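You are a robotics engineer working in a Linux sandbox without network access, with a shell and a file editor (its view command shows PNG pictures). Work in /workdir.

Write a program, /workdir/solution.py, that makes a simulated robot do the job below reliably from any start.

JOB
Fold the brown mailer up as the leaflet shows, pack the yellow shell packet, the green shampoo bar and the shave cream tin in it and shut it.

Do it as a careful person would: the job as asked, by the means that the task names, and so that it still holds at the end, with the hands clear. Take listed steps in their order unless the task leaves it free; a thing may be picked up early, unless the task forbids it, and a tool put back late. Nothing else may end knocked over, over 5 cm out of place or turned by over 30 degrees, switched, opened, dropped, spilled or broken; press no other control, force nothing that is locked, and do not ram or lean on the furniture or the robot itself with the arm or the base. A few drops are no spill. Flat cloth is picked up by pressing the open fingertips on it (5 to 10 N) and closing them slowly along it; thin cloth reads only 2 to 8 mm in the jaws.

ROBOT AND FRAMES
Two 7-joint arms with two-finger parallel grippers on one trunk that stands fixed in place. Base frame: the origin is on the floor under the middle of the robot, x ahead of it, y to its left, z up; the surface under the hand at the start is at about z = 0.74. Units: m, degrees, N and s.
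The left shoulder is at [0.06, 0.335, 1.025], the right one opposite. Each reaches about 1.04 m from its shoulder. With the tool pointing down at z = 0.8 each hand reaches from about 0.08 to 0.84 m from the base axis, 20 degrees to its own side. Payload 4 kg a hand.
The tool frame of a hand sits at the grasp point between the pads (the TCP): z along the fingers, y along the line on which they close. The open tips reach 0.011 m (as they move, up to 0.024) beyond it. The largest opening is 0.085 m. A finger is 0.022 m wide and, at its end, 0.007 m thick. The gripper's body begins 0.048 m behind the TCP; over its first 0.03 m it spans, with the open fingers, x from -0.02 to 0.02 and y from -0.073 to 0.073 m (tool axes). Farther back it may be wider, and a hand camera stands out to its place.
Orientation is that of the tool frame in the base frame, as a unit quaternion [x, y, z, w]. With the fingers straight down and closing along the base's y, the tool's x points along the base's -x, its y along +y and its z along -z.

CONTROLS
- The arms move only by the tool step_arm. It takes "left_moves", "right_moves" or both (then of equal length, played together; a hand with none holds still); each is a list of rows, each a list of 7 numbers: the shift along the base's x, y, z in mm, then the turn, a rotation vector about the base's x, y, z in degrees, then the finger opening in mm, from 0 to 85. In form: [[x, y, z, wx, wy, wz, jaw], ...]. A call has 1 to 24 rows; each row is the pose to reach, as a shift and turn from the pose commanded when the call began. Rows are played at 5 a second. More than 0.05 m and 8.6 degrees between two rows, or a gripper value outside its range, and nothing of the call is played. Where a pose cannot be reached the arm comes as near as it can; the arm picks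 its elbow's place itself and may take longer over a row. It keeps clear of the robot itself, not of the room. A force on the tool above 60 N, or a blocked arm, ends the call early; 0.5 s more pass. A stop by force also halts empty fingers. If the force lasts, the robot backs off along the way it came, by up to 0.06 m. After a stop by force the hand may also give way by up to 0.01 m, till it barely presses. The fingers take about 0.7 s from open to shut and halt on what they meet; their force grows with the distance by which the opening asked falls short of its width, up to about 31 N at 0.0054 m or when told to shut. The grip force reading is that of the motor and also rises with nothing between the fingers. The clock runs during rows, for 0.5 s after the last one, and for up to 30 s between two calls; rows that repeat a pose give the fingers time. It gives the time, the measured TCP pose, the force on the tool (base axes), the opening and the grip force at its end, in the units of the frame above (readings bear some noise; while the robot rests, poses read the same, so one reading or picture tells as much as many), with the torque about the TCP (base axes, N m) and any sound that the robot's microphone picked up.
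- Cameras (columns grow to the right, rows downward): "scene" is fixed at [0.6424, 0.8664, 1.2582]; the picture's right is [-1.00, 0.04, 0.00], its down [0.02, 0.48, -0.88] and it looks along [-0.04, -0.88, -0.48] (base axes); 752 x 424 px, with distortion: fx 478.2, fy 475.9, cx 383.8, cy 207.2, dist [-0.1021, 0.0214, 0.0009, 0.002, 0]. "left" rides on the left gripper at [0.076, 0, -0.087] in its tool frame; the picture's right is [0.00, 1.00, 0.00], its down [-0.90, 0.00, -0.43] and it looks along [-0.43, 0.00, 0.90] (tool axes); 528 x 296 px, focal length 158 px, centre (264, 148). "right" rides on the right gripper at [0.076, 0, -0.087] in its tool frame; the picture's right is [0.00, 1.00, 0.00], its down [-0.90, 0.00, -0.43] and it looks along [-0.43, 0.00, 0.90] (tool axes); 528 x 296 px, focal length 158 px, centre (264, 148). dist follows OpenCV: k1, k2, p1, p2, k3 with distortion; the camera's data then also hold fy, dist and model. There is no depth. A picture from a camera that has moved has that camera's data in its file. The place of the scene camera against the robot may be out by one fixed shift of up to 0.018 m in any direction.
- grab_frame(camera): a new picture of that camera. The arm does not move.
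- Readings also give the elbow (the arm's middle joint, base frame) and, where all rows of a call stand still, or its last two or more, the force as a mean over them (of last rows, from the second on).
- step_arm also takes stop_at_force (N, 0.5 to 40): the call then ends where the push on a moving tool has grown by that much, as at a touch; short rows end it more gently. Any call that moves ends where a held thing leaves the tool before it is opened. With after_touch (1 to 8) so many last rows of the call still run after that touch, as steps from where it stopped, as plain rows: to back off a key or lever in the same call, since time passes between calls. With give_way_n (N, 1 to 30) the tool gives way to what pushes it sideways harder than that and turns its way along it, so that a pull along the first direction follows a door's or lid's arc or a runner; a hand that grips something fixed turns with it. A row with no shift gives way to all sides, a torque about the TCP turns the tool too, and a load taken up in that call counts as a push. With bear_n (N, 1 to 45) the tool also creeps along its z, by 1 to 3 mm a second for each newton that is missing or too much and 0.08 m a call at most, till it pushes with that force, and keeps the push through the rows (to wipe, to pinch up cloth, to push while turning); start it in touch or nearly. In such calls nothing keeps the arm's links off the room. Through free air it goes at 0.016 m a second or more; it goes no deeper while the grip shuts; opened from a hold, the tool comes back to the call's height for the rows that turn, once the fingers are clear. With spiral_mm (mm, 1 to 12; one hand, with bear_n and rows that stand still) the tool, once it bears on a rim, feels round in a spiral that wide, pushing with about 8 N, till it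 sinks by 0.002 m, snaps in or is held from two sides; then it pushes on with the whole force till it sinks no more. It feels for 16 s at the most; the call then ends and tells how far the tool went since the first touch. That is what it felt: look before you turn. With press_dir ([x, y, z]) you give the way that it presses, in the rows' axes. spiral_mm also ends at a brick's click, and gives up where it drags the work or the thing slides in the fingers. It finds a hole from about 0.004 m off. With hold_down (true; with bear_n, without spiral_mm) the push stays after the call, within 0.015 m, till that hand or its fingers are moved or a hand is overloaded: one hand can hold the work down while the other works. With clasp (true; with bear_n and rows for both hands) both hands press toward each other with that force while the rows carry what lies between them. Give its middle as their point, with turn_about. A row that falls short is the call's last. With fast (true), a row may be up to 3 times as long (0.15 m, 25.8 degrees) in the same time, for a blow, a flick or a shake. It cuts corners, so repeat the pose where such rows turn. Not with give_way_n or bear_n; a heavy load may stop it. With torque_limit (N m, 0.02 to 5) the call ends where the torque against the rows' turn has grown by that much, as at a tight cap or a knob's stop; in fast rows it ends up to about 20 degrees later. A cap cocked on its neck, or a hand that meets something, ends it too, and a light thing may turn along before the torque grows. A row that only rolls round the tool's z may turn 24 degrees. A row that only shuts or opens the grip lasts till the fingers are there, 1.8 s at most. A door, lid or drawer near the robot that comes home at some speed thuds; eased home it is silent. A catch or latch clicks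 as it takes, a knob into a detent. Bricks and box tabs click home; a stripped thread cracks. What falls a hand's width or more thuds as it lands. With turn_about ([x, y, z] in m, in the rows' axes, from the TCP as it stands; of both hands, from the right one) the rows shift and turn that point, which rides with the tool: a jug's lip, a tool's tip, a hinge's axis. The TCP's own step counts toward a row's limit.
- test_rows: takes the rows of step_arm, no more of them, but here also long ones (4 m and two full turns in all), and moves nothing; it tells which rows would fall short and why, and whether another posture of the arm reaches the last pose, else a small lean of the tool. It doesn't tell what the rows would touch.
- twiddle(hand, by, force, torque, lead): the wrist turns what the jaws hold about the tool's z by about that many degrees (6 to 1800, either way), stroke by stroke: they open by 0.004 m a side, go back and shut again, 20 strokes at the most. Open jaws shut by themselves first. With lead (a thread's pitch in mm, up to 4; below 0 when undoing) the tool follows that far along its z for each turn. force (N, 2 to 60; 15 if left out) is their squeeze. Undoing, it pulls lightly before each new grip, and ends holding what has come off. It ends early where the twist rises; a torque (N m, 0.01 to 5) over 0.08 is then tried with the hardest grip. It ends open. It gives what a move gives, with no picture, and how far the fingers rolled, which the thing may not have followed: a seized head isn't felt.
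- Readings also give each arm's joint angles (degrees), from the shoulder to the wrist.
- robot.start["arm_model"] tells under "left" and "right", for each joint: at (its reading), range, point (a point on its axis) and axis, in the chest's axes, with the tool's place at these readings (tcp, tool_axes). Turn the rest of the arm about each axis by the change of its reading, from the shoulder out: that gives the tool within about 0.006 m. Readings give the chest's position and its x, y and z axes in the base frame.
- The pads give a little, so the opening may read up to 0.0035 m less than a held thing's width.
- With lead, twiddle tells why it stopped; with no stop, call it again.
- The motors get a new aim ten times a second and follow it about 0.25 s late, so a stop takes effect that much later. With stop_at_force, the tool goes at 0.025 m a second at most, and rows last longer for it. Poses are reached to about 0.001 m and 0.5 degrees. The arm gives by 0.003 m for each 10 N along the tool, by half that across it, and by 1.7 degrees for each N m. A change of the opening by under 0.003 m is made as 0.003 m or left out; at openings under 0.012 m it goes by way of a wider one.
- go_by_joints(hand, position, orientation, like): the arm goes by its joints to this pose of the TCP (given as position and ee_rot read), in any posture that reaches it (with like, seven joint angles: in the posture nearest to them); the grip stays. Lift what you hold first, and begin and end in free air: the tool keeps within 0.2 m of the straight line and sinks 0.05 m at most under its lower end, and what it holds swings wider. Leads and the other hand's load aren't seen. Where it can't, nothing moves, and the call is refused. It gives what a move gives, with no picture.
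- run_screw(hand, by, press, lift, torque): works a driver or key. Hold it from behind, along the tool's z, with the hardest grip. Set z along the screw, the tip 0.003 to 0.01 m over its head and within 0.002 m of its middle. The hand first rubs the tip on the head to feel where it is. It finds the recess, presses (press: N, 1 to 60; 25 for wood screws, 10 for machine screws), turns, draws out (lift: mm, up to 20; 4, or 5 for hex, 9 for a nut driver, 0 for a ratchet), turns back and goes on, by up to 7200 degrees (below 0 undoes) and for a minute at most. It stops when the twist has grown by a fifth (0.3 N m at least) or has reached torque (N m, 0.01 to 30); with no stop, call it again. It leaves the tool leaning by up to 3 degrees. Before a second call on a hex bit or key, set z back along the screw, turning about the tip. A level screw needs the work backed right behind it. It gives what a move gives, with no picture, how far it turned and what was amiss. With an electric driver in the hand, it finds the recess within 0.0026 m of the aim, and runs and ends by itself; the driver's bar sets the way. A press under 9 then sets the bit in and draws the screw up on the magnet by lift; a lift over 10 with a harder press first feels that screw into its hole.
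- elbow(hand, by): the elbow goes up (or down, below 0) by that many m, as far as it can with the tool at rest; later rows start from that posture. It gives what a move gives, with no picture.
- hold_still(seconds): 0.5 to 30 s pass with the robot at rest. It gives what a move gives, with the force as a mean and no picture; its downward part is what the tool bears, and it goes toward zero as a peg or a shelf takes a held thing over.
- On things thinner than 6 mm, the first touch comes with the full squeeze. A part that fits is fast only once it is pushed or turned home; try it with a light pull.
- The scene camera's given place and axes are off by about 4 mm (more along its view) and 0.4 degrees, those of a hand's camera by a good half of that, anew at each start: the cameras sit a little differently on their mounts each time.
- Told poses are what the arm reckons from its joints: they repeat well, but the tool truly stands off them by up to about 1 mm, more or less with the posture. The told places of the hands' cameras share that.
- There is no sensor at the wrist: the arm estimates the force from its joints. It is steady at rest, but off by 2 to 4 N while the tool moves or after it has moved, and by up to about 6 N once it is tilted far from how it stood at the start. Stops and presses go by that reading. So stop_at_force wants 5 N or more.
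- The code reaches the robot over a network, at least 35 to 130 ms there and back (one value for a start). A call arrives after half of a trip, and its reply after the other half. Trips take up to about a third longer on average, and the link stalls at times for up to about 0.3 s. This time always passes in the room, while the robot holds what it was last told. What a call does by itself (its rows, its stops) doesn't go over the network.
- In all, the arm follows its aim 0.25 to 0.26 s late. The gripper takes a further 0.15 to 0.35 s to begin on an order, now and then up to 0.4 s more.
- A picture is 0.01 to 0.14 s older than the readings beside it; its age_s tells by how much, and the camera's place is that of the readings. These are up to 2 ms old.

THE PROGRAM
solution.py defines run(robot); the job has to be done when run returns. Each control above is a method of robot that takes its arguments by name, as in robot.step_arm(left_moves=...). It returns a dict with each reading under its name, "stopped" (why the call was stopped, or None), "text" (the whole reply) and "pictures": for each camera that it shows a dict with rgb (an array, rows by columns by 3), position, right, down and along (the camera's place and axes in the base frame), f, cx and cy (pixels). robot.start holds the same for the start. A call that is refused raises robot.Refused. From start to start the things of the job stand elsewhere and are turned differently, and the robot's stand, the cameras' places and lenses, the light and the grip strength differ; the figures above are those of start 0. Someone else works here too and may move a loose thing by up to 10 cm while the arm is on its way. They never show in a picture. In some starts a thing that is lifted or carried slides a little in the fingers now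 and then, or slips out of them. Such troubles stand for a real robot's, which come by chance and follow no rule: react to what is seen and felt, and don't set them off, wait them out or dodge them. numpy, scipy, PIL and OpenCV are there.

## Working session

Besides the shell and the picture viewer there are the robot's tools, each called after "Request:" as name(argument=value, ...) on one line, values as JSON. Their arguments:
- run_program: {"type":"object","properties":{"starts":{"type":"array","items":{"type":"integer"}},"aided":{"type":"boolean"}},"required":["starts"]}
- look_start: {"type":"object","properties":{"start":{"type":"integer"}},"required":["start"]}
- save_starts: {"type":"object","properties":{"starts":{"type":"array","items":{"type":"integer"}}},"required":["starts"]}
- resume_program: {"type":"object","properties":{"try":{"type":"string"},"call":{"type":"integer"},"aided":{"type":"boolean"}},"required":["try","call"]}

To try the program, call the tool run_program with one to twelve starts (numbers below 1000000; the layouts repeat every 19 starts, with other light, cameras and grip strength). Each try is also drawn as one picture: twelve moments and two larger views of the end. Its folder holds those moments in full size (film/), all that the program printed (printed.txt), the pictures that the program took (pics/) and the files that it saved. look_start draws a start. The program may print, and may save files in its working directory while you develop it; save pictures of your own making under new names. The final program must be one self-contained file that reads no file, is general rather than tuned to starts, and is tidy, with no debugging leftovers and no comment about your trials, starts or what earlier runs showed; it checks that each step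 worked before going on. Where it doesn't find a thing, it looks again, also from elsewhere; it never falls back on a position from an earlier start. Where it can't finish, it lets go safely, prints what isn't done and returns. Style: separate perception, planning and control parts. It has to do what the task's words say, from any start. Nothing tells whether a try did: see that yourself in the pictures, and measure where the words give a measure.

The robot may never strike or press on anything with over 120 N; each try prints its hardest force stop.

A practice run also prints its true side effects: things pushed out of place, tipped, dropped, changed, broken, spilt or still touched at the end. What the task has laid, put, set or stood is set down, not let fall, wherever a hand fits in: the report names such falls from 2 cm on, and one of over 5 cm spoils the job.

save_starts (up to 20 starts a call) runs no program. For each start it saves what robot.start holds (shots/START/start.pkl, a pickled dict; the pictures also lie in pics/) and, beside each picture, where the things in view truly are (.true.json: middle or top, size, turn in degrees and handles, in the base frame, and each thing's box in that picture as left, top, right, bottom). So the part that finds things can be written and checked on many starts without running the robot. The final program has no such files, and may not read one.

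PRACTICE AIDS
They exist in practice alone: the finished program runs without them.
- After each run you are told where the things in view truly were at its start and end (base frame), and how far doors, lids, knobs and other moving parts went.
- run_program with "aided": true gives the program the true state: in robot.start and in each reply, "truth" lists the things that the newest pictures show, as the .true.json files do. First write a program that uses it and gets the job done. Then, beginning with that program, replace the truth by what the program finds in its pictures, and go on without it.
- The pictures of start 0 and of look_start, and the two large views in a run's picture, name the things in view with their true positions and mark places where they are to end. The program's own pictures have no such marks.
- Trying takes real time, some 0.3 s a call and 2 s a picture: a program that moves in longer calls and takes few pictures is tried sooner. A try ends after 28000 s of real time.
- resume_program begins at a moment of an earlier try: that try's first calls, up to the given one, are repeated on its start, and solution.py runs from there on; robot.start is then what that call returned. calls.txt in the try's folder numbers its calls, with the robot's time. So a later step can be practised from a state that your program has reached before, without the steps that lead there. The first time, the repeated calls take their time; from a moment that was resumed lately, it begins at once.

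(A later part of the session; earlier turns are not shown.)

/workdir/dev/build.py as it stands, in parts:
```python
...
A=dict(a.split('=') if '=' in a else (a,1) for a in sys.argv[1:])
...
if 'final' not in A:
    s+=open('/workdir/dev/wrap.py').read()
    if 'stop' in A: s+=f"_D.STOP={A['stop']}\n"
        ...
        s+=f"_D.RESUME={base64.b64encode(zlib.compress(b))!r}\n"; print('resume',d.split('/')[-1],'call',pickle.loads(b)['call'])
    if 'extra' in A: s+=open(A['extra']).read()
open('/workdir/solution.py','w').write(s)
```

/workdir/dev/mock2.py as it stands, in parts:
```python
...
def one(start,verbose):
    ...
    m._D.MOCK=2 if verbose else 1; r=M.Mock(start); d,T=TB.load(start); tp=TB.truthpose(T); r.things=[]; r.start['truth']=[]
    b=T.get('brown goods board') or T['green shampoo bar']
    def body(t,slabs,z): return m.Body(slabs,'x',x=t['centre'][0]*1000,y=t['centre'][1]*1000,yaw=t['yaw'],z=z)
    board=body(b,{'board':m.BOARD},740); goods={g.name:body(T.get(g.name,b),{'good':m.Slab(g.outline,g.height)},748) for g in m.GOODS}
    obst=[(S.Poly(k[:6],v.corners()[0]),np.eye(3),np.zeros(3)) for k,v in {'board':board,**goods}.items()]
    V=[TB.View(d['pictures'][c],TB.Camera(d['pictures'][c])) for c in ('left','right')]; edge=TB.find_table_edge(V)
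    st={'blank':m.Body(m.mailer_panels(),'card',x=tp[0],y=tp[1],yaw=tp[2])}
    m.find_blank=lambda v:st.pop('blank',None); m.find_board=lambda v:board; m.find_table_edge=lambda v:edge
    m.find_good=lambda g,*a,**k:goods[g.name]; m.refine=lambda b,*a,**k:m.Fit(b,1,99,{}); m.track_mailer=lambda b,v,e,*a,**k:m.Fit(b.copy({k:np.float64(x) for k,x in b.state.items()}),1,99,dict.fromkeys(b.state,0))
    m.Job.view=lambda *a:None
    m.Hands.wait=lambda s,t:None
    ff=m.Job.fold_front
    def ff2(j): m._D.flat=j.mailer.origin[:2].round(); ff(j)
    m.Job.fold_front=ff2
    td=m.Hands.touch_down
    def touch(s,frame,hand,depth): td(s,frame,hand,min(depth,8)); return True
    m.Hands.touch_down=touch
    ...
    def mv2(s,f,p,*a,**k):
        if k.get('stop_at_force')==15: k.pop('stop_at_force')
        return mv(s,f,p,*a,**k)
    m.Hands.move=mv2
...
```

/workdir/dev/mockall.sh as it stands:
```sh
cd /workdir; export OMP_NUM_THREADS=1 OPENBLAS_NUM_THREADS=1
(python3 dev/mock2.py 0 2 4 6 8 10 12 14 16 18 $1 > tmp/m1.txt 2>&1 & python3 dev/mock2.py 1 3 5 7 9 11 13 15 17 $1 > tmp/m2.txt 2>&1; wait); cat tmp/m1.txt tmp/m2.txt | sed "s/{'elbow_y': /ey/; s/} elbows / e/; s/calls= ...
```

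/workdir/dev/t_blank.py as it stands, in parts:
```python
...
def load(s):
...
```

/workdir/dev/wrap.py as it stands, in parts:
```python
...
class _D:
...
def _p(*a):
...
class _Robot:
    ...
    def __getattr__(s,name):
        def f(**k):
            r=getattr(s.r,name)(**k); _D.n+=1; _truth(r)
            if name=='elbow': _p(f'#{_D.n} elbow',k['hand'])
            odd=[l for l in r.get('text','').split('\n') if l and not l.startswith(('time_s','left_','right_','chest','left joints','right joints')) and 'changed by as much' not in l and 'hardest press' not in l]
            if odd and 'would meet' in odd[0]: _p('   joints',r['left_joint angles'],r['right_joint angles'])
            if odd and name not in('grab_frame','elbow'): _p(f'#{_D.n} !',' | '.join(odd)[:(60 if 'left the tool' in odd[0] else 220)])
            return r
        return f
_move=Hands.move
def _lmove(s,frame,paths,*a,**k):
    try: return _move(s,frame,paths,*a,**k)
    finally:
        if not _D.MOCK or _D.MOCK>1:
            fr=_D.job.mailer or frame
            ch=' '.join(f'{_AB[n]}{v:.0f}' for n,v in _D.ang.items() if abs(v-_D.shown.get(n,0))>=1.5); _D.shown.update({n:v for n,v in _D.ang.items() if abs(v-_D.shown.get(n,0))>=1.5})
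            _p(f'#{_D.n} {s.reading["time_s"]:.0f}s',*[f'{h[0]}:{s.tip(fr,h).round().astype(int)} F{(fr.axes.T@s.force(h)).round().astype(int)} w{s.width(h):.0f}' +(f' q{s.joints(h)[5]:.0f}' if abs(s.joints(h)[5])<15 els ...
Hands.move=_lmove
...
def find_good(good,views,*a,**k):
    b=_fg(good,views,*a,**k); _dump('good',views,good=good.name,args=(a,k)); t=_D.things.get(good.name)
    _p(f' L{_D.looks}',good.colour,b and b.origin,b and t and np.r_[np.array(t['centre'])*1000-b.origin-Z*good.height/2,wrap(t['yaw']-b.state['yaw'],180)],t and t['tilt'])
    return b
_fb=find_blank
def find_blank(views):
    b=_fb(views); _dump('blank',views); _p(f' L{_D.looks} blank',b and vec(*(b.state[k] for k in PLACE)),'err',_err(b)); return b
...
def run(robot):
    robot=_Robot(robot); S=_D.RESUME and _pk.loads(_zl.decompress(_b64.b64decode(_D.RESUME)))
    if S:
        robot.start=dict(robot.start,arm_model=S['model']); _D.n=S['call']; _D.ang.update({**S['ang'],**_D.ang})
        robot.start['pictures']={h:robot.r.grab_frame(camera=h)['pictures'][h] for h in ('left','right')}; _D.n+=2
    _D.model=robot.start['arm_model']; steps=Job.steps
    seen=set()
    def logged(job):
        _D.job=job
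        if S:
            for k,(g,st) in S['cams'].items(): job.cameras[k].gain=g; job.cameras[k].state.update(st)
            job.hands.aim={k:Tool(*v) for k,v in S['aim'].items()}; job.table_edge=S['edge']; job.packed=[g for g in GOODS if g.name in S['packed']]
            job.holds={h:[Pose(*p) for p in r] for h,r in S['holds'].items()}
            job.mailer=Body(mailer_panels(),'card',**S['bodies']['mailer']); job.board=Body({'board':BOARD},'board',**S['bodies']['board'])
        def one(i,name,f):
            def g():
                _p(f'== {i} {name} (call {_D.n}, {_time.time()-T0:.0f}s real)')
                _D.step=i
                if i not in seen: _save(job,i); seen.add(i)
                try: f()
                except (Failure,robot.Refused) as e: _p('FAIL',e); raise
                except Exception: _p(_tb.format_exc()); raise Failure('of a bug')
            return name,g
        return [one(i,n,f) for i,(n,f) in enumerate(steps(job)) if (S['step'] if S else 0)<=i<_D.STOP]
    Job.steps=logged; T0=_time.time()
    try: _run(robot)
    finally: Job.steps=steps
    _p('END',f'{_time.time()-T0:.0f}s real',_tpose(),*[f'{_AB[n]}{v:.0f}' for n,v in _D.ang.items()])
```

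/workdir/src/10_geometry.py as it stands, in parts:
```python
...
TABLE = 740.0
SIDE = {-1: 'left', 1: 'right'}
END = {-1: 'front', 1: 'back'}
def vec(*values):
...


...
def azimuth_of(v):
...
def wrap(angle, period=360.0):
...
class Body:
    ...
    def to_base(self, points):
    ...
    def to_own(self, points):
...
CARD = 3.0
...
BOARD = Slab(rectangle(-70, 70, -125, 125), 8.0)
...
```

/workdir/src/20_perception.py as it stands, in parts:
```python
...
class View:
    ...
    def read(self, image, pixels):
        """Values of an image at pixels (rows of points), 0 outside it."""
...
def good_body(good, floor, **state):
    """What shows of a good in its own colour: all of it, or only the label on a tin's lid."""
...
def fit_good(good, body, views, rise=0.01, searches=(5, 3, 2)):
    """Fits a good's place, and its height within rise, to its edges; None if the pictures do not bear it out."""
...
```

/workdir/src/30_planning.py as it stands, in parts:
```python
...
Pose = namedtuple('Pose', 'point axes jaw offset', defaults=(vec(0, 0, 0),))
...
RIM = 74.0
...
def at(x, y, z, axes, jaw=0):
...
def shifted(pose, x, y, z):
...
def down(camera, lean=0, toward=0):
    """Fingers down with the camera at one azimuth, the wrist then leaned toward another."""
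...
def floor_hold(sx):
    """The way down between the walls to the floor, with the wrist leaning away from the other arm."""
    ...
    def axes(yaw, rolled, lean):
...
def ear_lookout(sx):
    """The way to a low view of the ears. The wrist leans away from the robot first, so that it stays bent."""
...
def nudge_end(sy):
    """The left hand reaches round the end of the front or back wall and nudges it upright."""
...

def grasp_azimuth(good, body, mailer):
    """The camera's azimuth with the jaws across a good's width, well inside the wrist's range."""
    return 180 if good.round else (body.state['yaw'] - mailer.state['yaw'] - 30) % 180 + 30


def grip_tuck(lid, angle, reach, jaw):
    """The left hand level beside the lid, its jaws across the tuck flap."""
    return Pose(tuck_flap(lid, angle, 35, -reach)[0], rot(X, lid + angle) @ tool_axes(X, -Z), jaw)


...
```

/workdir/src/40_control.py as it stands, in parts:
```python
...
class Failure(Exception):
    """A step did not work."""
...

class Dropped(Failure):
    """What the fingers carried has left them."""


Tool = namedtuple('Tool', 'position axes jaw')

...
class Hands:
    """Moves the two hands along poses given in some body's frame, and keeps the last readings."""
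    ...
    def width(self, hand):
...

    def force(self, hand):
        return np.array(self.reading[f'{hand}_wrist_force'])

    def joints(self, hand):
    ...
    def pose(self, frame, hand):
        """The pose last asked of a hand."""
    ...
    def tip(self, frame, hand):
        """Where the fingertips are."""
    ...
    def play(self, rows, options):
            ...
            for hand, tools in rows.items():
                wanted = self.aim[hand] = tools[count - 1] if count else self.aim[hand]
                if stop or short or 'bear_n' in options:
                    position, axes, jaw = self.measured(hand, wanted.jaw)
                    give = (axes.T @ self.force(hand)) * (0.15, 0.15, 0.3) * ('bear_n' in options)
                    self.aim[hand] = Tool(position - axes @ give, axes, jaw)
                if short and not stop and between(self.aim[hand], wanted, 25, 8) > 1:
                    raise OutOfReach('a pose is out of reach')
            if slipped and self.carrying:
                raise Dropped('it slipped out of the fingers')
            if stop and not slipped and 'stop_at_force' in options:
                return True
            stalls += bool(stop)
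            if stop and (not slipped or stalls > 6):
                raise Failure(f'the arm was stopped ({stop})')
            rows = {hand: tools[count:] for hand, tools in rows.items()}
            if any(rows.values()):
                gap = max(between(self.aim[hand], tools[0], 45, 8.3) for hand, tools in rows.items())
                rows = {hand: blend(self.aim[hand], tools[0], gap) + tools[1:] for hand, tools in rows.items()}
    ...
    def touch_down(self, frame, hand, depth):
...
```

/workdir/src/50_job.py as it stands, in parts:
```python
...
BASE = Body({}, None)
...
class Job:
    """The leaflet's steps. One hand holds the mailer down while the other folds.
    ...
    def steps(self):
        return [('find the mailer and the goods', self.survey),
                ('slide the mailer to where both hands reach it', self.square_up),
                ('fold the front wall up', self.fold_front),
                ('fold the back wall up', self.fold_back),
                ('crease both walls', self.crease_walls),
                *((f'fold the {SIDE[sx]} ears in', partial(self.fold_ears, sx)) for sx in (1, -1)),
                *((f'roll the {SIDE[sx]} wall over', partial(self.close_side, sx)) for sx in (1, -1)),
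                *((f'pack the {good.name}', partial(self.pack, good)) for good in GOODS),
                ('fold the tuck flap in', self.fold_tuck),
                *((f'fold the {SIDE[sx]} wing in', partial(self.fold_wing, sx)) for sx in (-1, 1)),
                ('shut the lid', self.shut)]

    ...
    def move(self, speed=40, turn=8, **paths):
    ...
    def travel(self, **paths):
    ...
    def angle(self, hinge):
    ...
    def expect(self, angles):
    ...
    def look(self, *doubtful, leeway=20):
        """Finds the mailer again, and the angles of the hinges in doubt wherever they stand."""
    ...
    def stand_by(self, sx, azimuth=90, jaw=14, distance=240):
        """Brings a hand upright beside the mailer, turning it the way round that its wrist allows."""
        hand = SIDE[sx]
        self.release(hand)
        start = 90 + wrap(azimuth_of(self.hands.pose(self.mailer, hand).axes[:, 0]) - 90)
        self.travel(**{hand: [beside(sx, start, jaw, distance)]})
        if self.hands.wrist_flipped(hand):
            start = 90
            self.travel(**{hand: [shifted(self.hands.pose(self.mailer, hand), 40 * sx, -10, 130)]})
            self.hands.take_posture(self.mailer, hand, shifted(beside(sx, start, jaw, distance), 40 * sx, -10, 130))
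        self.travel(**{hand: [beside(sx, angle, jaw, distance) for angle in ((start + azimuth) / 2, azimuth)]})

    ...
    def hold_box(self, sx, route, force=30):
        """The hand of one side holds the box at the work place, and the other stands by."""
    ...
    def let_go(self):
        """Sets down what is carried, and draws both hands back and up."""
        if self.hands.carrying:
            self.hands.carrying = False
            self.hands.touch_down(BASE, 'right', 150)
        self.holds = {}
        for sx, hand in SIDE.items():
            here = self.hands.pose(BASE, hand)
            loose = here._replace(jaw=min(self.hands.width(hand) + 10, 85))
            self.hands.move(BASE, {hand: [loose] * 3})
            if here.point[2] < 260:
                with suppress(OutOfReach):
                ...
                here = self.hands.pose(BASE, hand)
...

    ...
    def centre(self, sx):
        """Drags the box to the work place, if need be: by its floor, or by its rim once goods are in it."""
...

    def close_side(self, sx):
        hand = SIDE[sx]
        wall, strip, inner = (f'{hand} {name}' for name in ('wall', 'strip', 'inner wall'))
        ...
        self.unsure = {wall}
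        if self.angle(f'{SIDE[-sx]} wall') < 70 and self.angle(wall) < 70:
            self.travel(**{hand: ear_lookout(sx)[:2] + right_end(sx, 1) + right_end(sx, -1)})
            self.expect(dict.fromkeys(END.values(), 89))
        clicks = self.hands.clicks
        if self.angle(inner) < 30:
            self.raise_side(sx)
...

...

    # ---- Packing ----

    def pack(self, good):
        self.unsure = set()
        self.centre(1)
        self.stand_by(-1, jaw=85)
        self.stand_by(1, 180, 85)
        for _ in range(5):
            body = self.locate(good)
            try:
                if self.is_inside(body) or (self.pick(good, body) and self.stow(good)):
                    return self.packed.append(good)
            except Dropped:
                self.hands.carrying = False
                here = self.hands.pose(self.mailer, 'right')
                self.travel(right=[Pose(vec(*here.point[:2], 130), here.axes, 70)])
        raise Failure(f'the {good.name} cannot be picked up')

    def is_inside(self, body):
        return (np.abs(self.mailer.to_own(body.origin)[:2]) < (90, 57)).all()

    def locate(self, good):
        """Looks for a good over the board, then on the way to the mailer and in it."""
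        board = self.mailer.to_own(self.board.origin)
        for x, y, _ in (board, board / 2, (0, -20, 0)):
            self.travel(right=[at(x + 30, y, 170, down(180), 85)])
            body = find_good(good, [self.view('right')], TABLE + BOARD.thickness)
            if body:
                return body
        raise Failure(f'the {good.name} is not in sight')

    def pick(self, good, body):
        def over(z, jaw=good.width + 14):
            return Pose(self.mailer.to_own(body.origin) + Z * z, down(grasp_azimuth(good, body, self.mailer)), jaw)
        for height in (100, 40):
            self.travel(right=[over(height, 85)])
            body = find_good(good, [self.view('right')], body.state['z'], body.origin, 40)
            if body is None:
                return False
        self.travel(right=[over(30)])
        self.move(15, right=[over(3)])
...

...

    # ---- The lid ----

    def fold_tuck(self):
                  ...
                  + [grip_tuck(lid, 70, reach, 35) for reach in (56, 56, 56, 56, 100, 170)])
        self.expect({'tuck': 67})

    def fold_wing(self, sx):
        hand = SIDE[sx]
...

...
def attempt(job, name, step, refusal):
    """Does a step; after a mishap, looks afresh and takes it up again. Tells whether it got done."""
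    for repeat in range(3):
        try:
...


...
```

```bash
cd /workdir; for s in 12 10; do echo "--- $s"; awk '/^== 9/,/^== 11/' runs/044_start$s/log.txt | cut -c1-170 | head -64; done
```

```text
--- 12
== 9 pack the yellow shell packet (call 349, 1188s real)
#350 ! stops so far: 1
#350 649s l:[-243 -30 130] F[-1 0 -1] w13 [0.5 0.9 0.5] 
#351 ! stops so far: 1
#351 650s l:[-242 -30 130] F[-1 0 0] w13 [0.5 0.9 0.5] 
#352 ! stops so far: 1
#352 652s r:[48 -3 4] F[-4 2 11] w14 [0.5 0.9 0.5] 
#353 ! stops so far: 1
#353 653s r:[50 -35 4] F[1 4 11] w14 [0.2 -27.2 -1.5] 
#354 ! stops so far: 1
#354 656s r:[148 -36 106] F[0 -2 0] w14 [2.1 -0.9 -1.5] 
 L40 ag0.79 n161 sp[0.4 0.3 0.1] err [2. 0.5 0.1] LT93/81.1 LI86/98.3 RT93/79.7 RI86/99.6
#357 ! stops so far: 1
#357 657s l:[-241 -30 130] F[-1 0 -1] w85 [2. 0.5 0.1] 
#358 ! stops so far: 1
#358 658s l:[-240 -30 130] F[0 1 -1] w85 [2. 0.5 0.1] 
#359 ! stops so far: 1
#359 660s r:[240 -30 130] F[0 0 -1] w85 [2. 0.5 0.1] 
#360 ! stops so far: 1
#361 ! stops so far: 1
#361 666s r:[240 -30 130] F[-1 0 -2] w85 [2. 0.5 0.1] 
#362 elbow right
#363 ! stops so far: 1
#363 670s r:[433 177 170] F[-1 -1 -1] w85 [2. 0.5 0.1] 
 L41 yellow [510.8 -249.6 748.] [0.2 -2.4 -0.5 -0.1] 0
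#365 ! stops so far: 1
#365 672s r:[402 98 109] F[1 -1 0] w85 [2. 0.5 0.1] 
 L42 yellow [509.3 -251.2 748.] [1.7 -0.8 -0.5 0.] 0
#367 ! stops so far: 1
#367 673s r:[404 97 47] F[1 -1 0] w85 [2. 0.5 0.1] 
 L43 yellow [511. -251.5 748.] [-0. -0.5 -0.5 -0.2] 0
#369 ! stops so far: 1
#369 675s r:[405 99 39] F[1 0 0] w66 [2. 0.5 0.1] 
#370 ! stops so far: 1
#370 676s r:[404 99 11] F[0 0 0] w66 [2. 0.5 0.1] 
#371 ! stops so far: 1
#371 677s r:[403 99 11] F[1 0 -1] w51 [2. 0.5 0.1] 
#372 ! stops so far: 1
#372 678s r:[404 99 109] F[0 -2 -2] w51 [2. 0.5 0.1] 
#373 ! stops so far: 1
#373 681s r:[209 -30 115] F[-1 -2 -2] w51 [2. 0.5 0.1] 
 L44 ag0.72 n163 sp[0.3 0.2 0.1] err [1.8 -0.4 0.1] LT93/81.1 LI86/98.3 RT93/79.7 RI86/99.6
#376 ! stops so far: 1
#376 684s r:[-1 1 85] F[0 0 0] w51 [1.8 -0.4 0.1] 
#377 ! stops so far: 1
#377 685s r:[0 4 12] F[0 -3 -1] w51 [1.8 -0.4 0.1] 
#378 ! stops so far: 1
#378 687s r:[0 4 5] F[0 -2 1] w51 [1.8 -0.4 0.1] 
#379 ! stops so far: 1
#379 690s r:[-1 -7 115] F[-1 0 -2] w62 [1.8 -0.4 0.1] 
#380 ! stops so far: 1
#380 692s r:[211 -30 130] F[-1 -2 -1] w85 [1.8 -0.4 0.1] 
== 10 pack the green shampoo bar (call 380, 1243s real)
#381 ! stops so far: 1
#381 694s l:[-240 -30 131] F[0 -1 0] w85 [1.8 -0.4 0.1] 
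#382 ! stops so far: 1
#382 695s l:[-240 -30 129] F[-1 -1 0] w85 [1.8 -0.4 0.1] 
#383 ! stops so far: 1
#383 696s r:[240 -30 129] F[0 -1 -1] w85 [1.8 -0.4 0.1] 
#384 ! stops so far: 1
#384 698s r:[240 -30 130] F[0 -1 -1] w85 [1.8 -0.4 0.1] 
#385 ! stops so far: 1
#385 700s r:[433 176 170] F[0 -2 -1] w85 [1.8 -0.4 0.1] 
 L45 green [590.5 -258.4 748.] [0.5 -1.6 -0. -0.3] 0
--- 10
== 9 pack the yellow shell packet (call 295, 1037s real)
#296 544s l:[-240 -30 131] F[0 -1 0] w14 [0.7 1.4 -0.1] 
#297 546s l:[-239 -30 129] F[1 0 0] w14 [0.7 1.4 -0.1] 
#298 548s r:[49 -7 4] F[-5 1 11] w14 [2.8 -0.6 -0.1] 
#299 549s r:[69 -45 4] F[-1 1 9] w14 [18.8 -32.1 -4.1] 
#300 552s r:[148 -34 108] F[0 -1 1] w14 [2.9 2.1 -4.1] 
 L36 ag0.99 n222 sp[0.5 0.3 0.1] err [0. 0.2 0.3] LT93/80.7 LI86/98.7 RT93/80.0 RI86/99.3
#303 554s l:[-241 -30 130] F[1 0 -1] w85 [0. 0.2 0.3] 
#304 555s l:[-240 -30 130] F[1 0 0] w85 [0. 0.2 0.3] 
#305 557s r:[241 -30 130] F[-1 0 0] w85 [0. 0.2 0.3] 
#306 562s r:[239 -30 130] F[-1 -1 0] w85 [0. 0.2 0.3] 
#307 564s r:[306 96 170] F[0 -1 0] w85 [0. 0.2 0.3] 
 L37 yellow [555.4 -191.4 748.] [-0.4 -0.6 -0.5 0.] 0
#309 566s r:[339 142 108] F[-1 -2 0] w85 [0. 0.2 0.3] 
 L38 yellow [553.3 -190.3 748.] [1.7 -1.7 -0.5 -0.1] 0
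#311 568s r:[339 140 48] F[0 -1 0] w85 [0. 0.2 0.3] 
 L39 yellow [553.2 -191.6 748.] [1.8 -0.4 -0.5 -0.2] 0
#313 569s r:[341 139 39] F[0 -1 1] w66 [0. 0.2 0.3] 
#314 570s r:[341 140 11] F[-1 -2 1] w66 [0. 0.2 0.3] 
#315 572s r:[341 139 11] F[-2 -2 0] w52 [0. 0.2 0.3] 
#316 573s r:[340 139 109] F[-1 -2 0] w52 [0. 0.2 0.3] 
#317 577s r:[211 -30 115] F[-1 -2 -1] w52 [0. 0.2 0.3] 
 L40 ag0.92 n197 sp[0.4 0.2 0.1] err [0.5 -0.6 -0.2] LT93/80.7 LI86/98.7 RT93/80.0 RI86/99.3
#320 580s r:[1 0 85] F[-1 -2 0] w52 [0.5 -0.6 -0.2] 
#321 582s r:[0 5 12] F[-1 -1 1] w52 [0.5 -0.6 -0.2] 
#322 583s r:[0 5 5] F[-1 -1 6] w52 [0.5 -0.6 -0.2] 
#323 586s r:[1 -8 115] F[-1 -1 0] w63 [-0.5 -0.7 -0.2] 
#324 589s r:[209 -29 130] F[-2 -1 1] w85 [-0.5 -0.7 -0.2] 
== 10 pack the green shampoo bar (call 324, 1097s real)
#325 590s l:[-240 -30 130] F[1 0 -1] w85 [-0.5 -0.7 -0.2] 
#326 592s l:[-240 -30 130] F[1 0 0] w85 [-0.5 -0.7 -0.2] 
#327 593s r:[240 -30 130] F[-1 -1 0] w85 [-0.5 -0.7 -0.2] 
#328 595s r:[240 -30 130] F[-1 -1 0] w85 [-0.5 -0.7 -0.2] 
#329 596s r:[307 93 170] F[-1 -2 1] w85 [-0.5 -0.7 -0.2] 
 L41 green [516. -120.1 748.] [1. -0.9 0. 0.1] 0
#331 599s r:[275 92 108] F[-1 -1 0] w85 [-0.5 -0.7 -0.2] 
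 L42 green [515. -120.5 748.] [2. -0.5 0. -0.1] 0
#333 601s r:[275 91 48] F[-2 -1 1] w85 [-0.5 -0.7 -0.2] 
 L43 green [515.1 -120.8 748.] [1.9 -0.2 0. -0.1] 0
#335 602s r:[275 91 38] F[-2 0 1] w59 [-0.5 -0.7 -0.2] 
#336 603s r:[276 90 11] F[-1 -1 1] w59 [-0.5 -0.7 -0.2] 
#337 605s r:[276 91 12] F[-1 -1 0] w45 [-0.5 -0.7 -0.2] 
#338 606s r:[276 90 109] F[-2 -1 -1] w45 [-0.5 -0.7 -0.2] 
#339 610s r:[210 -30 115] F[0 0 0] w45 [-0.5 -0.7 -0.2] 
 L44 ag0.94 n217 sp[0.4 0.2 0.1] err [0.5 -0.6 0.] LT93/80.7 LI86/98.7 RT93/80.0 RI86/99.3
#342 613s r:[0 0 85] F[-1 -1 0] w45 [0.5 -0.6 0.] 
#343 614s r:[0 4 30] F[-1 -1 -1] w45 [0.5 -0.6 0.] 
#344 616s r:[0 4 23] F[-1 -1 0] w45 [0.5 -0.6 0.] 
#345 618s r:[0 -8 115] F[-2 -1 0] w55 [0.5 -0.6 0.] 
#346 621s r:[211 -30 130] F[-2 -1 0] w85 [0.5 -0.6 0.] 
== 11 pack the shave cream tin (call 346, 1135s real)
```

```bash
cd /workdir; python3 - <<'EOF'
import json,glob,numpy as np
for s in range(19):
    T={}
    for f in glob.glob(f'shots/{s}/pics/*.true.json'):
        d=json.load(open(f)); d=d['things'] if isinstance(d,dict) else d
        for t in d: T[t['name']]=t
    o=[]
    for n in ('brown goods board','yellow shell packet','green shampoo bar','shave cream tin'):
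        t=T.get(n); o.append(t and f"{t['centre'][0]*1000:.0f},{t['centre'][1]*1000:.0f}@{t['yaw']:.0f}")
    print(s,*o,[ (k[:12],[round(x*1000) for x in v['centre'][:2]]) for k,v in T.items() if 'mailer' not in k and k not in ('brown goods board','yellow shell packet','green shampoo bar','shave cream tin')])
EOF
```

```text
0 599,-325@145 552,-390@145 599,-325@145 645,-260@145 []
1 518,-262@100 439,-275@100 518,-262@100 597,-248@100 []
2 523,-339@-64 595,-305@-64 523,-339@-64 451,-374@-64 []
3 458,-313@56 391,-268@56 458,-313@56 524,-358@56 []
4 360,-211@13 342,-133@13 360,-211@13 378,-289@13 []
5 624,-215@-7 634,-135@-7 624,-215@-7 614,-294@-7 []
6 611,-247@154 576,-319@154 611,-247@154 646,-175@154 []
7 654,-146@86 574,-140@86 654,-146@86 734,-152@86 []
8 432,-163@-105 509,-184@-105 432,-163@-105 355,-142@-105 []
9 430,-133@77 352,-115@77 430,-133@77 508,-152@77 []
10 517,-121@-152 555,-192@-152 517,-121@-152 479,-51@-152 []
11 510,-218@-144 557,-282@-144 510,-218@-144 462,-154@-144 []
12 591,-260@84 511,-252@84 591,-260@84 670,-268@84 []
13 614,-136@99 535,-149@99 614,-136@99 693,-123@99 []
14 None 515,-335@152 552,-264@152 589,-193@152 []
15 480,-180@126 415,-226@126 480,-180@126 545,-133@126 []
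16 526,-295@23 495,-221@23 526,-295@23 557,-369@23 []
17 530,-152@-26 565,-80@-26 530,-152@-26 495,-224@-26 []
18 587,-139@-45 643,-82@-45 587,-139@-45 530,-196@-45 []
```

```bash
cd /workdir; ls runs | tail -22 | tr '\n' ' '; for r in 036 037 038; do echo "--- $r"; grep -n -i -E "slip|left the tool|drop|fell|fall|thud" runs/${r}_*/printed.txt | cut -c1-220 | head -8; done; grep -n -B6 -A6 -i "left the tool" runs/038_*/printed.txt | cut -c1-200 | head -60; ls runs/044_start12 | head -30 | tr '\n' ' '
```

```text
038_start12 039_start12 040_start1 040_start10 040_start3 040_start7 041_start1 041_start10 041_start12 041_start3 041_start7 042_start12 043_start1 043_start10 043_start3 043_start7 044_start1 044_start10 044_start12 044_start18 044_start3 044_start7 --- 036
--- 037
--- 038
calls.txt film film.png log.txt look001_blank.pkl look002_good.pkl look003_good.pkl look004_track.pkl look005_track.pkl look006_track.pkl look007_track.pkl look008_track.pkl look009_track.pkl look010_track.pkl look011_track.pkl look012_track.pkl look013_track.pkl look014_track.pkl look015_track.pkl look016_track.pkl look017_track.pkl look018_track.pkl look019_track.pkl look020_track.pkl look021_track.pkl look022_track.pkl look023_track.pkl look024_track.pkl look025_track.pkl look026_track.pkl 
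```

```bash
cd /workdir; cut -c1-170 runs/038_start12/printed.txt | head -40; tail -5 runs/038_start12/calls.txt | cut -c1-200; grep -n -i -E "tin|bar" runs/037_start12/printed.txt | head -10 | cut -c1-200
```

```text
   ! stops so far: 5
#1 482s r: tip[199.9 39.7 229.9] F[-0.8 -1.2 -1.4] w62 box[0. 0.] -77.0/0 LO90 LI87 LT93 LFE90 LW1 B91 F89 RT93 T62 LID-3
   ! stops so far: 5
   ! stops so far: 5
#3 487s r: tip[0.1 43.6 181.1] F[0.2 -0.7 3.6] w63 box[0. 0.] -77.0/0 T94 LID10 LO90 LI87 LT93 LFE90 LW1 RT93 B91 RI86
   ! stops so far: 5
#4 488s r: tip[-0.2 5.7 164.] F[0.4 -1.7 3.] w38 box[0. 0.] -77.0/0 T100 LID25 LO90 LI87 LT93 LFE90 LW1 RT93 B91 F89
   ! stops so far: 5
#5 491s r: tip[0. -22.9 124.6] F[-2.5 -2.1 0.9] w41 box[3.7 11.5] -83.0/0 T97 LID50 LO90 LFE90 LI87 LT93 F89 LW-1 RT93 RFE90
   ! stops so far: 5
#6 494s r: tip[-0.4 -32.5 102.3] F[-1.5 0.7 0.8] w40 box[4.3 14.4] -83.0/0 T93 LID64 F89 LO90 LFE90 LI86 LW-9 LT94 RT93 RFE90 RW-9
   ! stops so far: 5
#7 495s r: tip[-0.1 -44.2 91.3] F[-1.7 -2.2 2.7] w46 box[5.6 11.] -83.0/0 T68 LID72 F89 LO90 LFE90 LW-14 LI85 LT95 RT95 RFE90 RW-14
   ! stops so far: 5
#8 497s r: tip[-0.5 -58.2 78.9] F[-1.2 -1.4 4.] w55 box[4.7 7.1] -83.0/0 T61 F89 LID84 LO90 LW-22 LFE90 LI84 LT95 RFE90 RT95 RI84
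   ! stops so far: 5
#9 500s r: tip[-1.1 -54.4 73.4] F[-0. 0.4 14.5] w56 box[4.7 7.1] -83.0/0 T41 F90 LID86 LW-24 LO90 LFE90 LI84 LT95 RFE90 RT95 RI84
   ! stops so far: 5
#10 502s r: tip[-0.1 -59.8 143.8] F[-1. -0.7 -1.3] w55 box[6.6 -2.5] -86.0/0 T51 LID51 LO90 LFE90 LI84 LT95 LW-10 F90 RW-10 RT95 RFE90
   ! stops so far: 5
#12 504s l: tip[-200.2 -21.2 130.3] F[0.5 0.8 0.3] w60 box[20.5 -8.8] -85.0/0 T54 LID48 F90 LW-10 LT95 RT95 RW-10 LO90 B91 RI84 RO90
#13 515s wait10 box[20.5 -8.8] -85.0/0 T54 LID48 F90 LW-10 LT95 RT95 RW-10 LO90 B91 RI84 RO90
217 502.5 s step_arm
218 502.5 s grab_frame
219 504.4 s step_arm
220 515.0 s hold_still
221 515.0 s grab_frame
6:{'yellow shell packet': (array([-1.1,  4. , 11. ]), 178.0), 'green shampoo bar': (array([-0.1,  4. , 28. ]), 178.0)}
```

```bash
cd /workdir; python3 - <<'EOF'
p='src/50_job.py'; s=open(p).read()
a=s.index('    # ---- Packing ----'); b=s.index('    # ---- The lid ----')
s=s[:a]+'''    # ---- Packing ----

    def pack(self, good):
        self.unsure = set()
        self.centre(1)
        self.stand_by(-1, jaw=85)
        self.stand_by(1, 180, 85)
        body = self.locate(good)
        if body:
            self.stow(good, self.pick(good, body))
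        else:
            self.stand_by(1, 180, 85)
            self.travel(right=over_box(85))
        piles = accumulate((other.height for other in self.packed), initial=TABLE + CARD)
        view = self.view('right')
        inside = any(find_good(good, [view], pile, self.mailer.origin, 75) for pile in list(piles)[::-1])
        self.travel(right=over_box(85)[::-1])
        if not inside:
            raise Failure(f'the {good.name} is not to be seen in the mailer')
        self.packed.append(good)

    def find_lying(self, good, near, radius):
        """A good outside the mailer, on the board or on the table."""
        views = [self.view('right')]
        body = find_good(good, views, TABLE + BOARD.thickness, near, radius)
        if body and (np.abs(self.board.to_own(body.origin)[:2]) > BOARD.outline.max(0)).any():
            body = find_good(good, views, TABLE, body.origin, 25)
        return body if body and self.mailer.to_own(body.origin)[0] > 125 else None

    def locate(self, good):
        """Looks for a good round the board, from two sides, and then on the way to the mailer."""
        board = self.mailer.to_own(self.board.origin)
        for (x, y, _), azimuth in ((board, 180), (board, 110), ((board + vec(180, -30, 0)) / 2, 180)):
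            self.travel(right=[at(x + 30, y, 170, down(azimuth), 85)])
            body = self.find_lying(good, self.mailer.to_base((x, y, 0)), 230)
            if body:
                return body
        return None

    def pick(self, good, body):
        """Comes down over a good, following it if it is moved meanwhile, and grips it gently."""
        def over(z, jaw):
            return grasp(good, body, self.mailer, z, jaw)
        heights = [100, 40]
        while heights:
            self.travel(right=[over(heights[0], 85)])
            before, body = body, self.find_lying(good, body.origin, 130)
            if body is None:
                raise Failure(f'the {good.name} has gone from its place')
            if heights.pop(0) < 50 and np.linalg.norm(body.origin - before.origin) > 10:
                heights = [45, 40]
        wide, tight = good.width + 14, good.width - 3
        self.travel(right=[over(28, wide)])
        self.hands.move(self.mailer, {'right': [over(0, wide)]}, 4, stop_at_force=8)
        height = self.hands.tip(self.mailer, 'right')[2] - over(0, wide).point[2]
        if height > 8:
            raise Failure(f'a finger has no room beside the {good.name}')
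        height = height + 1 if height > 2 else 0
        self.move(right=[over(height, good.width + 6)] + [over(height, tight)] * 4)
        self.hands.carrying = True
        self.move(15, right=[over(35, tight)])
        return body

    def slide_in_fingers(self, good, body):
        """How far the good now sits toward the camera from the middle of the pads."""
        if not self.hands.holds_something('right'):
            raise Failure(f'the {good.name} is not in the fingers')
        ahead = self.hands.aim['right'].axes[:, 0]
        x, y, z = BASE.to_base(self.hands.tip(BASE, 'right'))
        held = good_body(good, z - GRIP_HEIGHT, x=x, y=y, yaw=azimuth_of(ahead), level=body.state['level'])
        seen = fit_good(good, held, [self.view('right')], 3, (12, 7, 4, 2))
        return (seen.origin - held.origin) @ ahead if seen else 0.0

    def stow(self, good, body):
        """Sets the good down in the middle of the mailer, on those that are in it."""
        tight, wide = good.width - 3, good.width + 10
        pile = CARD + sum(other.height for other in self.packed)
        outside = carry_low(self.hands.pose(self.mailer, 'right'))
        self.move(30, right=outside)
        self.look(leeway=np.inf)
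        self.move(30, right=over_box(tight))
        for _ in range(3):
            self.look(leeway=np.inf)
            route = lower_in(pile, self.slide_in_fingers(good, body), tight)
            self.travel(right=route[:1])
            if not self.hands.move(self.mailer, {'right': route[1:-1]}, 5, stop_at_force=8):
                self.hands.move(self.mailer, {'right': route[-1:]}, 3, stop_at_force=6)
            if self.hands.tip(self.mailer, 'right')[2] < RIM - good.height:
                break
            self.travel(right=[route[0], over_box(tight)[-1]])
        else:
            self.move(30, right=over_box(tight)[::-1] + outside[::-1])
            raise Failure(f'the {good.name} does not go into the mailer')
        self.hands.carrying = False
        here = self.hands.pose(self.mailer, 'right')
        loose = here._replace(jaw=wide)
        way_out = [here._replace(jaw=good.width + 4), loose, loose, shifted(loose, 0, -2, 20), over_box(wide)[-1]]
        self.hands.travel(self.mailer, {'right': way_out + over_box(85)[-1:] * 2}, 25)

'''+s[b:]
s=s.replace("""        start = 90 + wrap(azimuth_of(self.hands.pose(self.mailer, hand).axes[:, 0]) - 90)
""","""        middle = 90 + 30 * sx
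        start = middle + wrap(azimuth_of(self.hands.pose(self.mailer, hand).axes[:, 0]) - middle)
""")
s=s.replace("""        if self.hands.carrying:
            self.hands.carrying = False
            self.hands.touch_down(BASE, 'right', 150)
""","""        carrying, self.hands.carrying = self.hands.carrying, False
        if carrying and self.hands.holds_something('right'):
            self.hands.touch_down(BASE, 'right', 150)
""")
s=s.replace("""        if self.angle(f'{SIDE[-sx]} wall') < 70 and self.angle(wall) < 70:
            self.travel(**{hand: ear_lookout(sx)[:2] + right_end(sx, 1) + right_end(sx, -1)})
            self.expect(dict.fromkeys(END.values(), 89))
""","")
s=s.replace("""    def close_side(self, sx):
""","""    def square_walls(self):
        \"\"\"Walls that lean out would hold their ears too high for the side walls to roll over them.\"\"\"
        self.hold_box(1, floor_hold(1))
        self.unsure = set()
        approach = ear_lookout(-1)
        near = np.linalg.norm(self.hands.tip(self.mailer, 'left') - approach[-1].point) < 30
        self.travel(left=approach[2 * near:] + nudge_end(1) + nudge_end(-1) + approach[::-1])
        self.expect(dict.fromkeys(END.values(), 89))

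    def close_side(self, sx):
""")
s=s.replace("""for sx in (1, -1)),
                *((f'roll""","""for sx in (1, -1)),
                ('set the front and back wall upright', self.square_walls),
                *((f'roll""")
s=s.replace("for repeat in range(3):","for repeat in range(4):")
open(p,'w').write(s)

p='src/30_planning.py'; s=open(p).read()
a=s.index('def grasp_azimuth'); b=s.index('def grip_tuck')
s=s[:a]+'''GRIP_HEIGHT = 3.0


def grasp(good, body, mailer, lift, jaw):
    """The jaws across a good's width, turned the way that is well inside the wrist's range."""
    azimuth = 180 if good.round else (body.state['yaw'] - mailer.state['yaw'] - 30) % 180 + 30
    underside = body.origin + Z * (body.slabs['good'].thickness - good.height)
    return Pose(mailer.to_own(underside) + Z * (GRIP_HEIGHT + lift), down(azimuth), jaw)


def carry_low(start):
    """From a pose over the board to beside the mailer, just above the other goods."""
    goal, azimuth = vec(200, -30, 46), (azimuth_of(start.axes[:, 0]) + 45) % 360 - 45
    return [start, Pose((start.point + goal) / 2, down((azimuth + 225) / 2), start.jaw), Pose(goal, down(225), start.jaw)]


def over_box(jaw):
    """From beside the mailer to above its middle, the jaws along its length and the camera away from the lid."""
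    return [at(195, -30, 110, down(225), jaw), at(80, -20, 110, down(270), jaw), at(0, -8, 110, down(270), jaw)]


def lower_in(pile, slide, jaw):
    """Down onto a pile, with a good that has slid toward the camera by so much."""
    return [at(0, y + slide, z, down(270), jaw) for y, z in ((0, 88), (0, 70), (4, pile + 12), (4, 0))]


'''+s[b:]
open(p,'w').write(s)

p='src/40_control.py'; s=open(p).read()
s=s.replace('''class Dropped(Failure):
    """What the fingers carried has left them."""


''','')
s=s.replace("""            if slipped and self.carrying:
                raise Dropped('it slipped out of the fingers')
""","""            if self.carrying and 'right' in rows and not self.holds_something('right'):
                raise Failure('what was carried has left the fingers')
""")
s=s.replace('''    def force(self, hand):
''','''    def holds_something(self, hand):
        return self.width(hand) > self.aim[hand].jaw + 1

    def force(self, hand):
''')
open(p,'w').write(s)

p='dev/wrap.py'; s=open(p).read()
s=s.replace("np.array(t['centre'])*1000-b.origin-Z*good.height/2","np.array(t['centre'])*1000-b.origin-Z*(b.slabs['good'].thickness-good.height/2)")
s=s.replace("""(f' q{s.joints(h)[5]:.0f}' if abs(s.joints(h)[5])<15 else '')""","""_jn(s,h)""")
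s=s.replace("_move=Hands.move\n","""def _jn(s,h):
    q=s.joints(h); o=''.join(f' j{i+1}={q[i]:.0f}' for i,lo,hi in ((1,-115,115),(3,15,136),(4,-160,160),(5,15,108),(6,-158,158)) if not lo<q[i]<hi)
    e=s.reading.get('right_elbow',[0,0])[1]
    return o+(f' ey{e*1000:.0f}' if h=='right' and e<-.38 else '')
_move=Hands.move
""")
s=s.replace("_fb=find_blank\n","""_sf=Job.slide_in_fingers
def _lsf(s,good,body):
    v=_sf(s,good,body); t=_D.things.get(good.name)
    _p(f' slide {v:.1f}',t and (np.array(t['centre'])*1000-BASE.to_base(s.hands.tip(BASE,'right')))@s.hands.aim['right'].axes,t and t['tilt']); return v
Job.slide_in_fingers=_lsf
_fb=find_blank
""")
s=s.replace("and 'hardest press' not in l]","and 'hardest press' not in l and not l.startswith('stops so far')]")
s=s.replace("    _D.model=robot.start['arm_model']; steps=Job.steps\n","    _D.model=robot.start['arm_model']; steps=Job.steps\n    if S: S['step']+=_D.K\n")
open(p,'w').write(s)
p='dev/build.py'; s=open(p).read()
s=s.replace("    if 'extra' in A","    if 'k' in A: s+=f\"_D.K={A['k']}\\n\"\n    if 'extra' in A")
open(p,'w').write(s)
p='dev/mock2.py'; s=open(p).read()
s=s.replace("m.find_good=lambda g,*a,**k:goods[g.name];","m.find_good=lambda g,*a,**k:goods[g.name]; m.fit_good=lambda *a,**k:None; m.Hands.holds_something=lambda *a:True;")
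s=s.replace("""        if k.get('stop_at_force')==15: k.pop('stop_at_force')
""","""        if k.get('stop_at_force') in (8,15): k.pop('stop_at_force')
        if k.get('stop_at_force')==6 and s.carrying: return True
""")
open(p,'w').write(s)
EOF
python3 dev/build.py; bash dev/mockall.sh
```

```text
START 0 [491. 156.] t=615 ey-401 e19 == 4  | ey 75 -401 |== 10 | slide 0.0 None None |== 11 | slide 0.0 None None |== 12 | slide 0.0 None None
START 2 [488. 160.] t=600 ey-382 e13 == 10 | slide 0.0 None None |== 11 | slide 0.0 None None |== 12 | slide 0.0 None None
START 4 [488. 160.] t=617 ey-394 e18 == 10 | slide 0.0 None None |== 11 | slide 0.0 None None |== 12 | slide 0.0 None None
START 6 [488. 160.] t=620 ey-394 e17 == 10 | slide 0.0 None None |== 11 | slide 0.0 None None |== 12 | slide 0.0 None None
START 8 [482. 175.] t=635 ey-386 e15 == 10 | slide 0.0 None None |== 11 | slide 0.0 None None |== 12 | slide 0.0 None None
START 10 [443. 275.] t=636 ey-391 e10 == 10 | slide 0.0 None None |== 11 | slide 0.0 None None |== 12 | slide 0.0 None None
START 12 [488. 160.] t=595 ey-376 e13 == 10 | slide 0.0 None None |== 11 | slide 0.0 None None |== 12 | slide 0.0 None None
START 14 [488. 160.] t=625 ey-383 e13 == 10 | slide 0.0 None None |== 11 | slide 0.0 None None |== 12 | slide 0.0 None None
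START 16 [488. 160.] t=605 ey-411 e13 == 10 | slide 0.0 None None |== 11 | slide 0.0 None None |== 12 | ey 231 -408 | ey 232 -411 | ey 233 -411 | ey 234 -411 | ey 235 -411 | ey 236 -411 | slide 0.0 None None
START 18 [482. 175.] t=649 ey-389 e15 == 10 | slide 0.0 None None |== 11 | slide 0.0 None None |== 12 | slide 0.0 None None
START 1 [488. 160.] t=596 ey-376 e13 == 10 | slide 0.0 None None |== 11 | slide 0.0 None None |== 12 | slide 0.0 None None
START 3 [444. 160.] t=618 ey-395 e12 == 10 | slide 0.0 None None |== 11 | slide 0.0 None None |== 12 | slide 0.0 None None
START 5 [488. 160.] t=650 ey-388 e12 == 10 | slide 0.0 None None |== 11 | slide 0.0 None None |== 12 | slide 0.0 None None
START 7 [475. 195.] t=641 ey-388 e11 == 10 | slide 0.0 None None |== 11 | slide 0.0 None None |== 12 | slide 0.0 None None
START 9 [471. 205.] t=629 ey-394 e11 == 10 | slide 0.0 None None |== 11 | slide 0.0 None None |== 12 | slide 0.0 None None
START 11 [477. 190.] t=631 ey-388 e11 == 10 | slide 0.0 None None |== 11 | slide 0.0 None None |== 12 | slide 0.0 None None
START 13 [479. 185.] t=631 ey-362 e12 == 10 | slide 0.0 None None |== 11 | slide 0.0 None None |== 12 | slide 0.0 None None
START 15 [471. 205.] t=643 ey-379 e12 == 10 | slide 0.0 None None |== 11 | slide 0.0 None None |== 12 | slide 0.0 None None
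START 17 [456. 245.] t=642 ey-385 e10 == 10 | slide 0.0 None None |== 11 | slide 0.0 None None |== 12 | slide 0.0 None None
```

```bash
cd /workdir; python3 - <<'EOF'
p='src/50_job.py'; s=open(p).read()
a=s.index('        heights = [100, 40]'); b=s.index('        wide, tight = good.width + 14')
s=s[:a]+'''        for height in (100, 40, 42, 40):
            self.travel(right=[over(height, 85)])
            before, body = body, self.find_lying(good, body.origin, 130)
            if body is None:
                raise Failure(f'the {good.name} has gone from its place')
            if height < 50 and np.linalg.norm(body.origin - before.origin) < 10:
                break
'''+s[b:]
s=s.replace('''        self.expect({'tuck': 67})
''','''        self.expect({'tuck': 67})
        self.look('tuck')
''')
open(p,'w').write(s)
EOF
python3 dev/build.py; python3 dev/mock2.py 12 | cut -c1-200
```

```text
START 12 [488. 160.] t=595 calls=293 {'elbow_y': -376} elbows 13 == 10 | slide 0.0 None None |== 11 | slide 0.0 None None |== 12 | slide 0.0 None None
```

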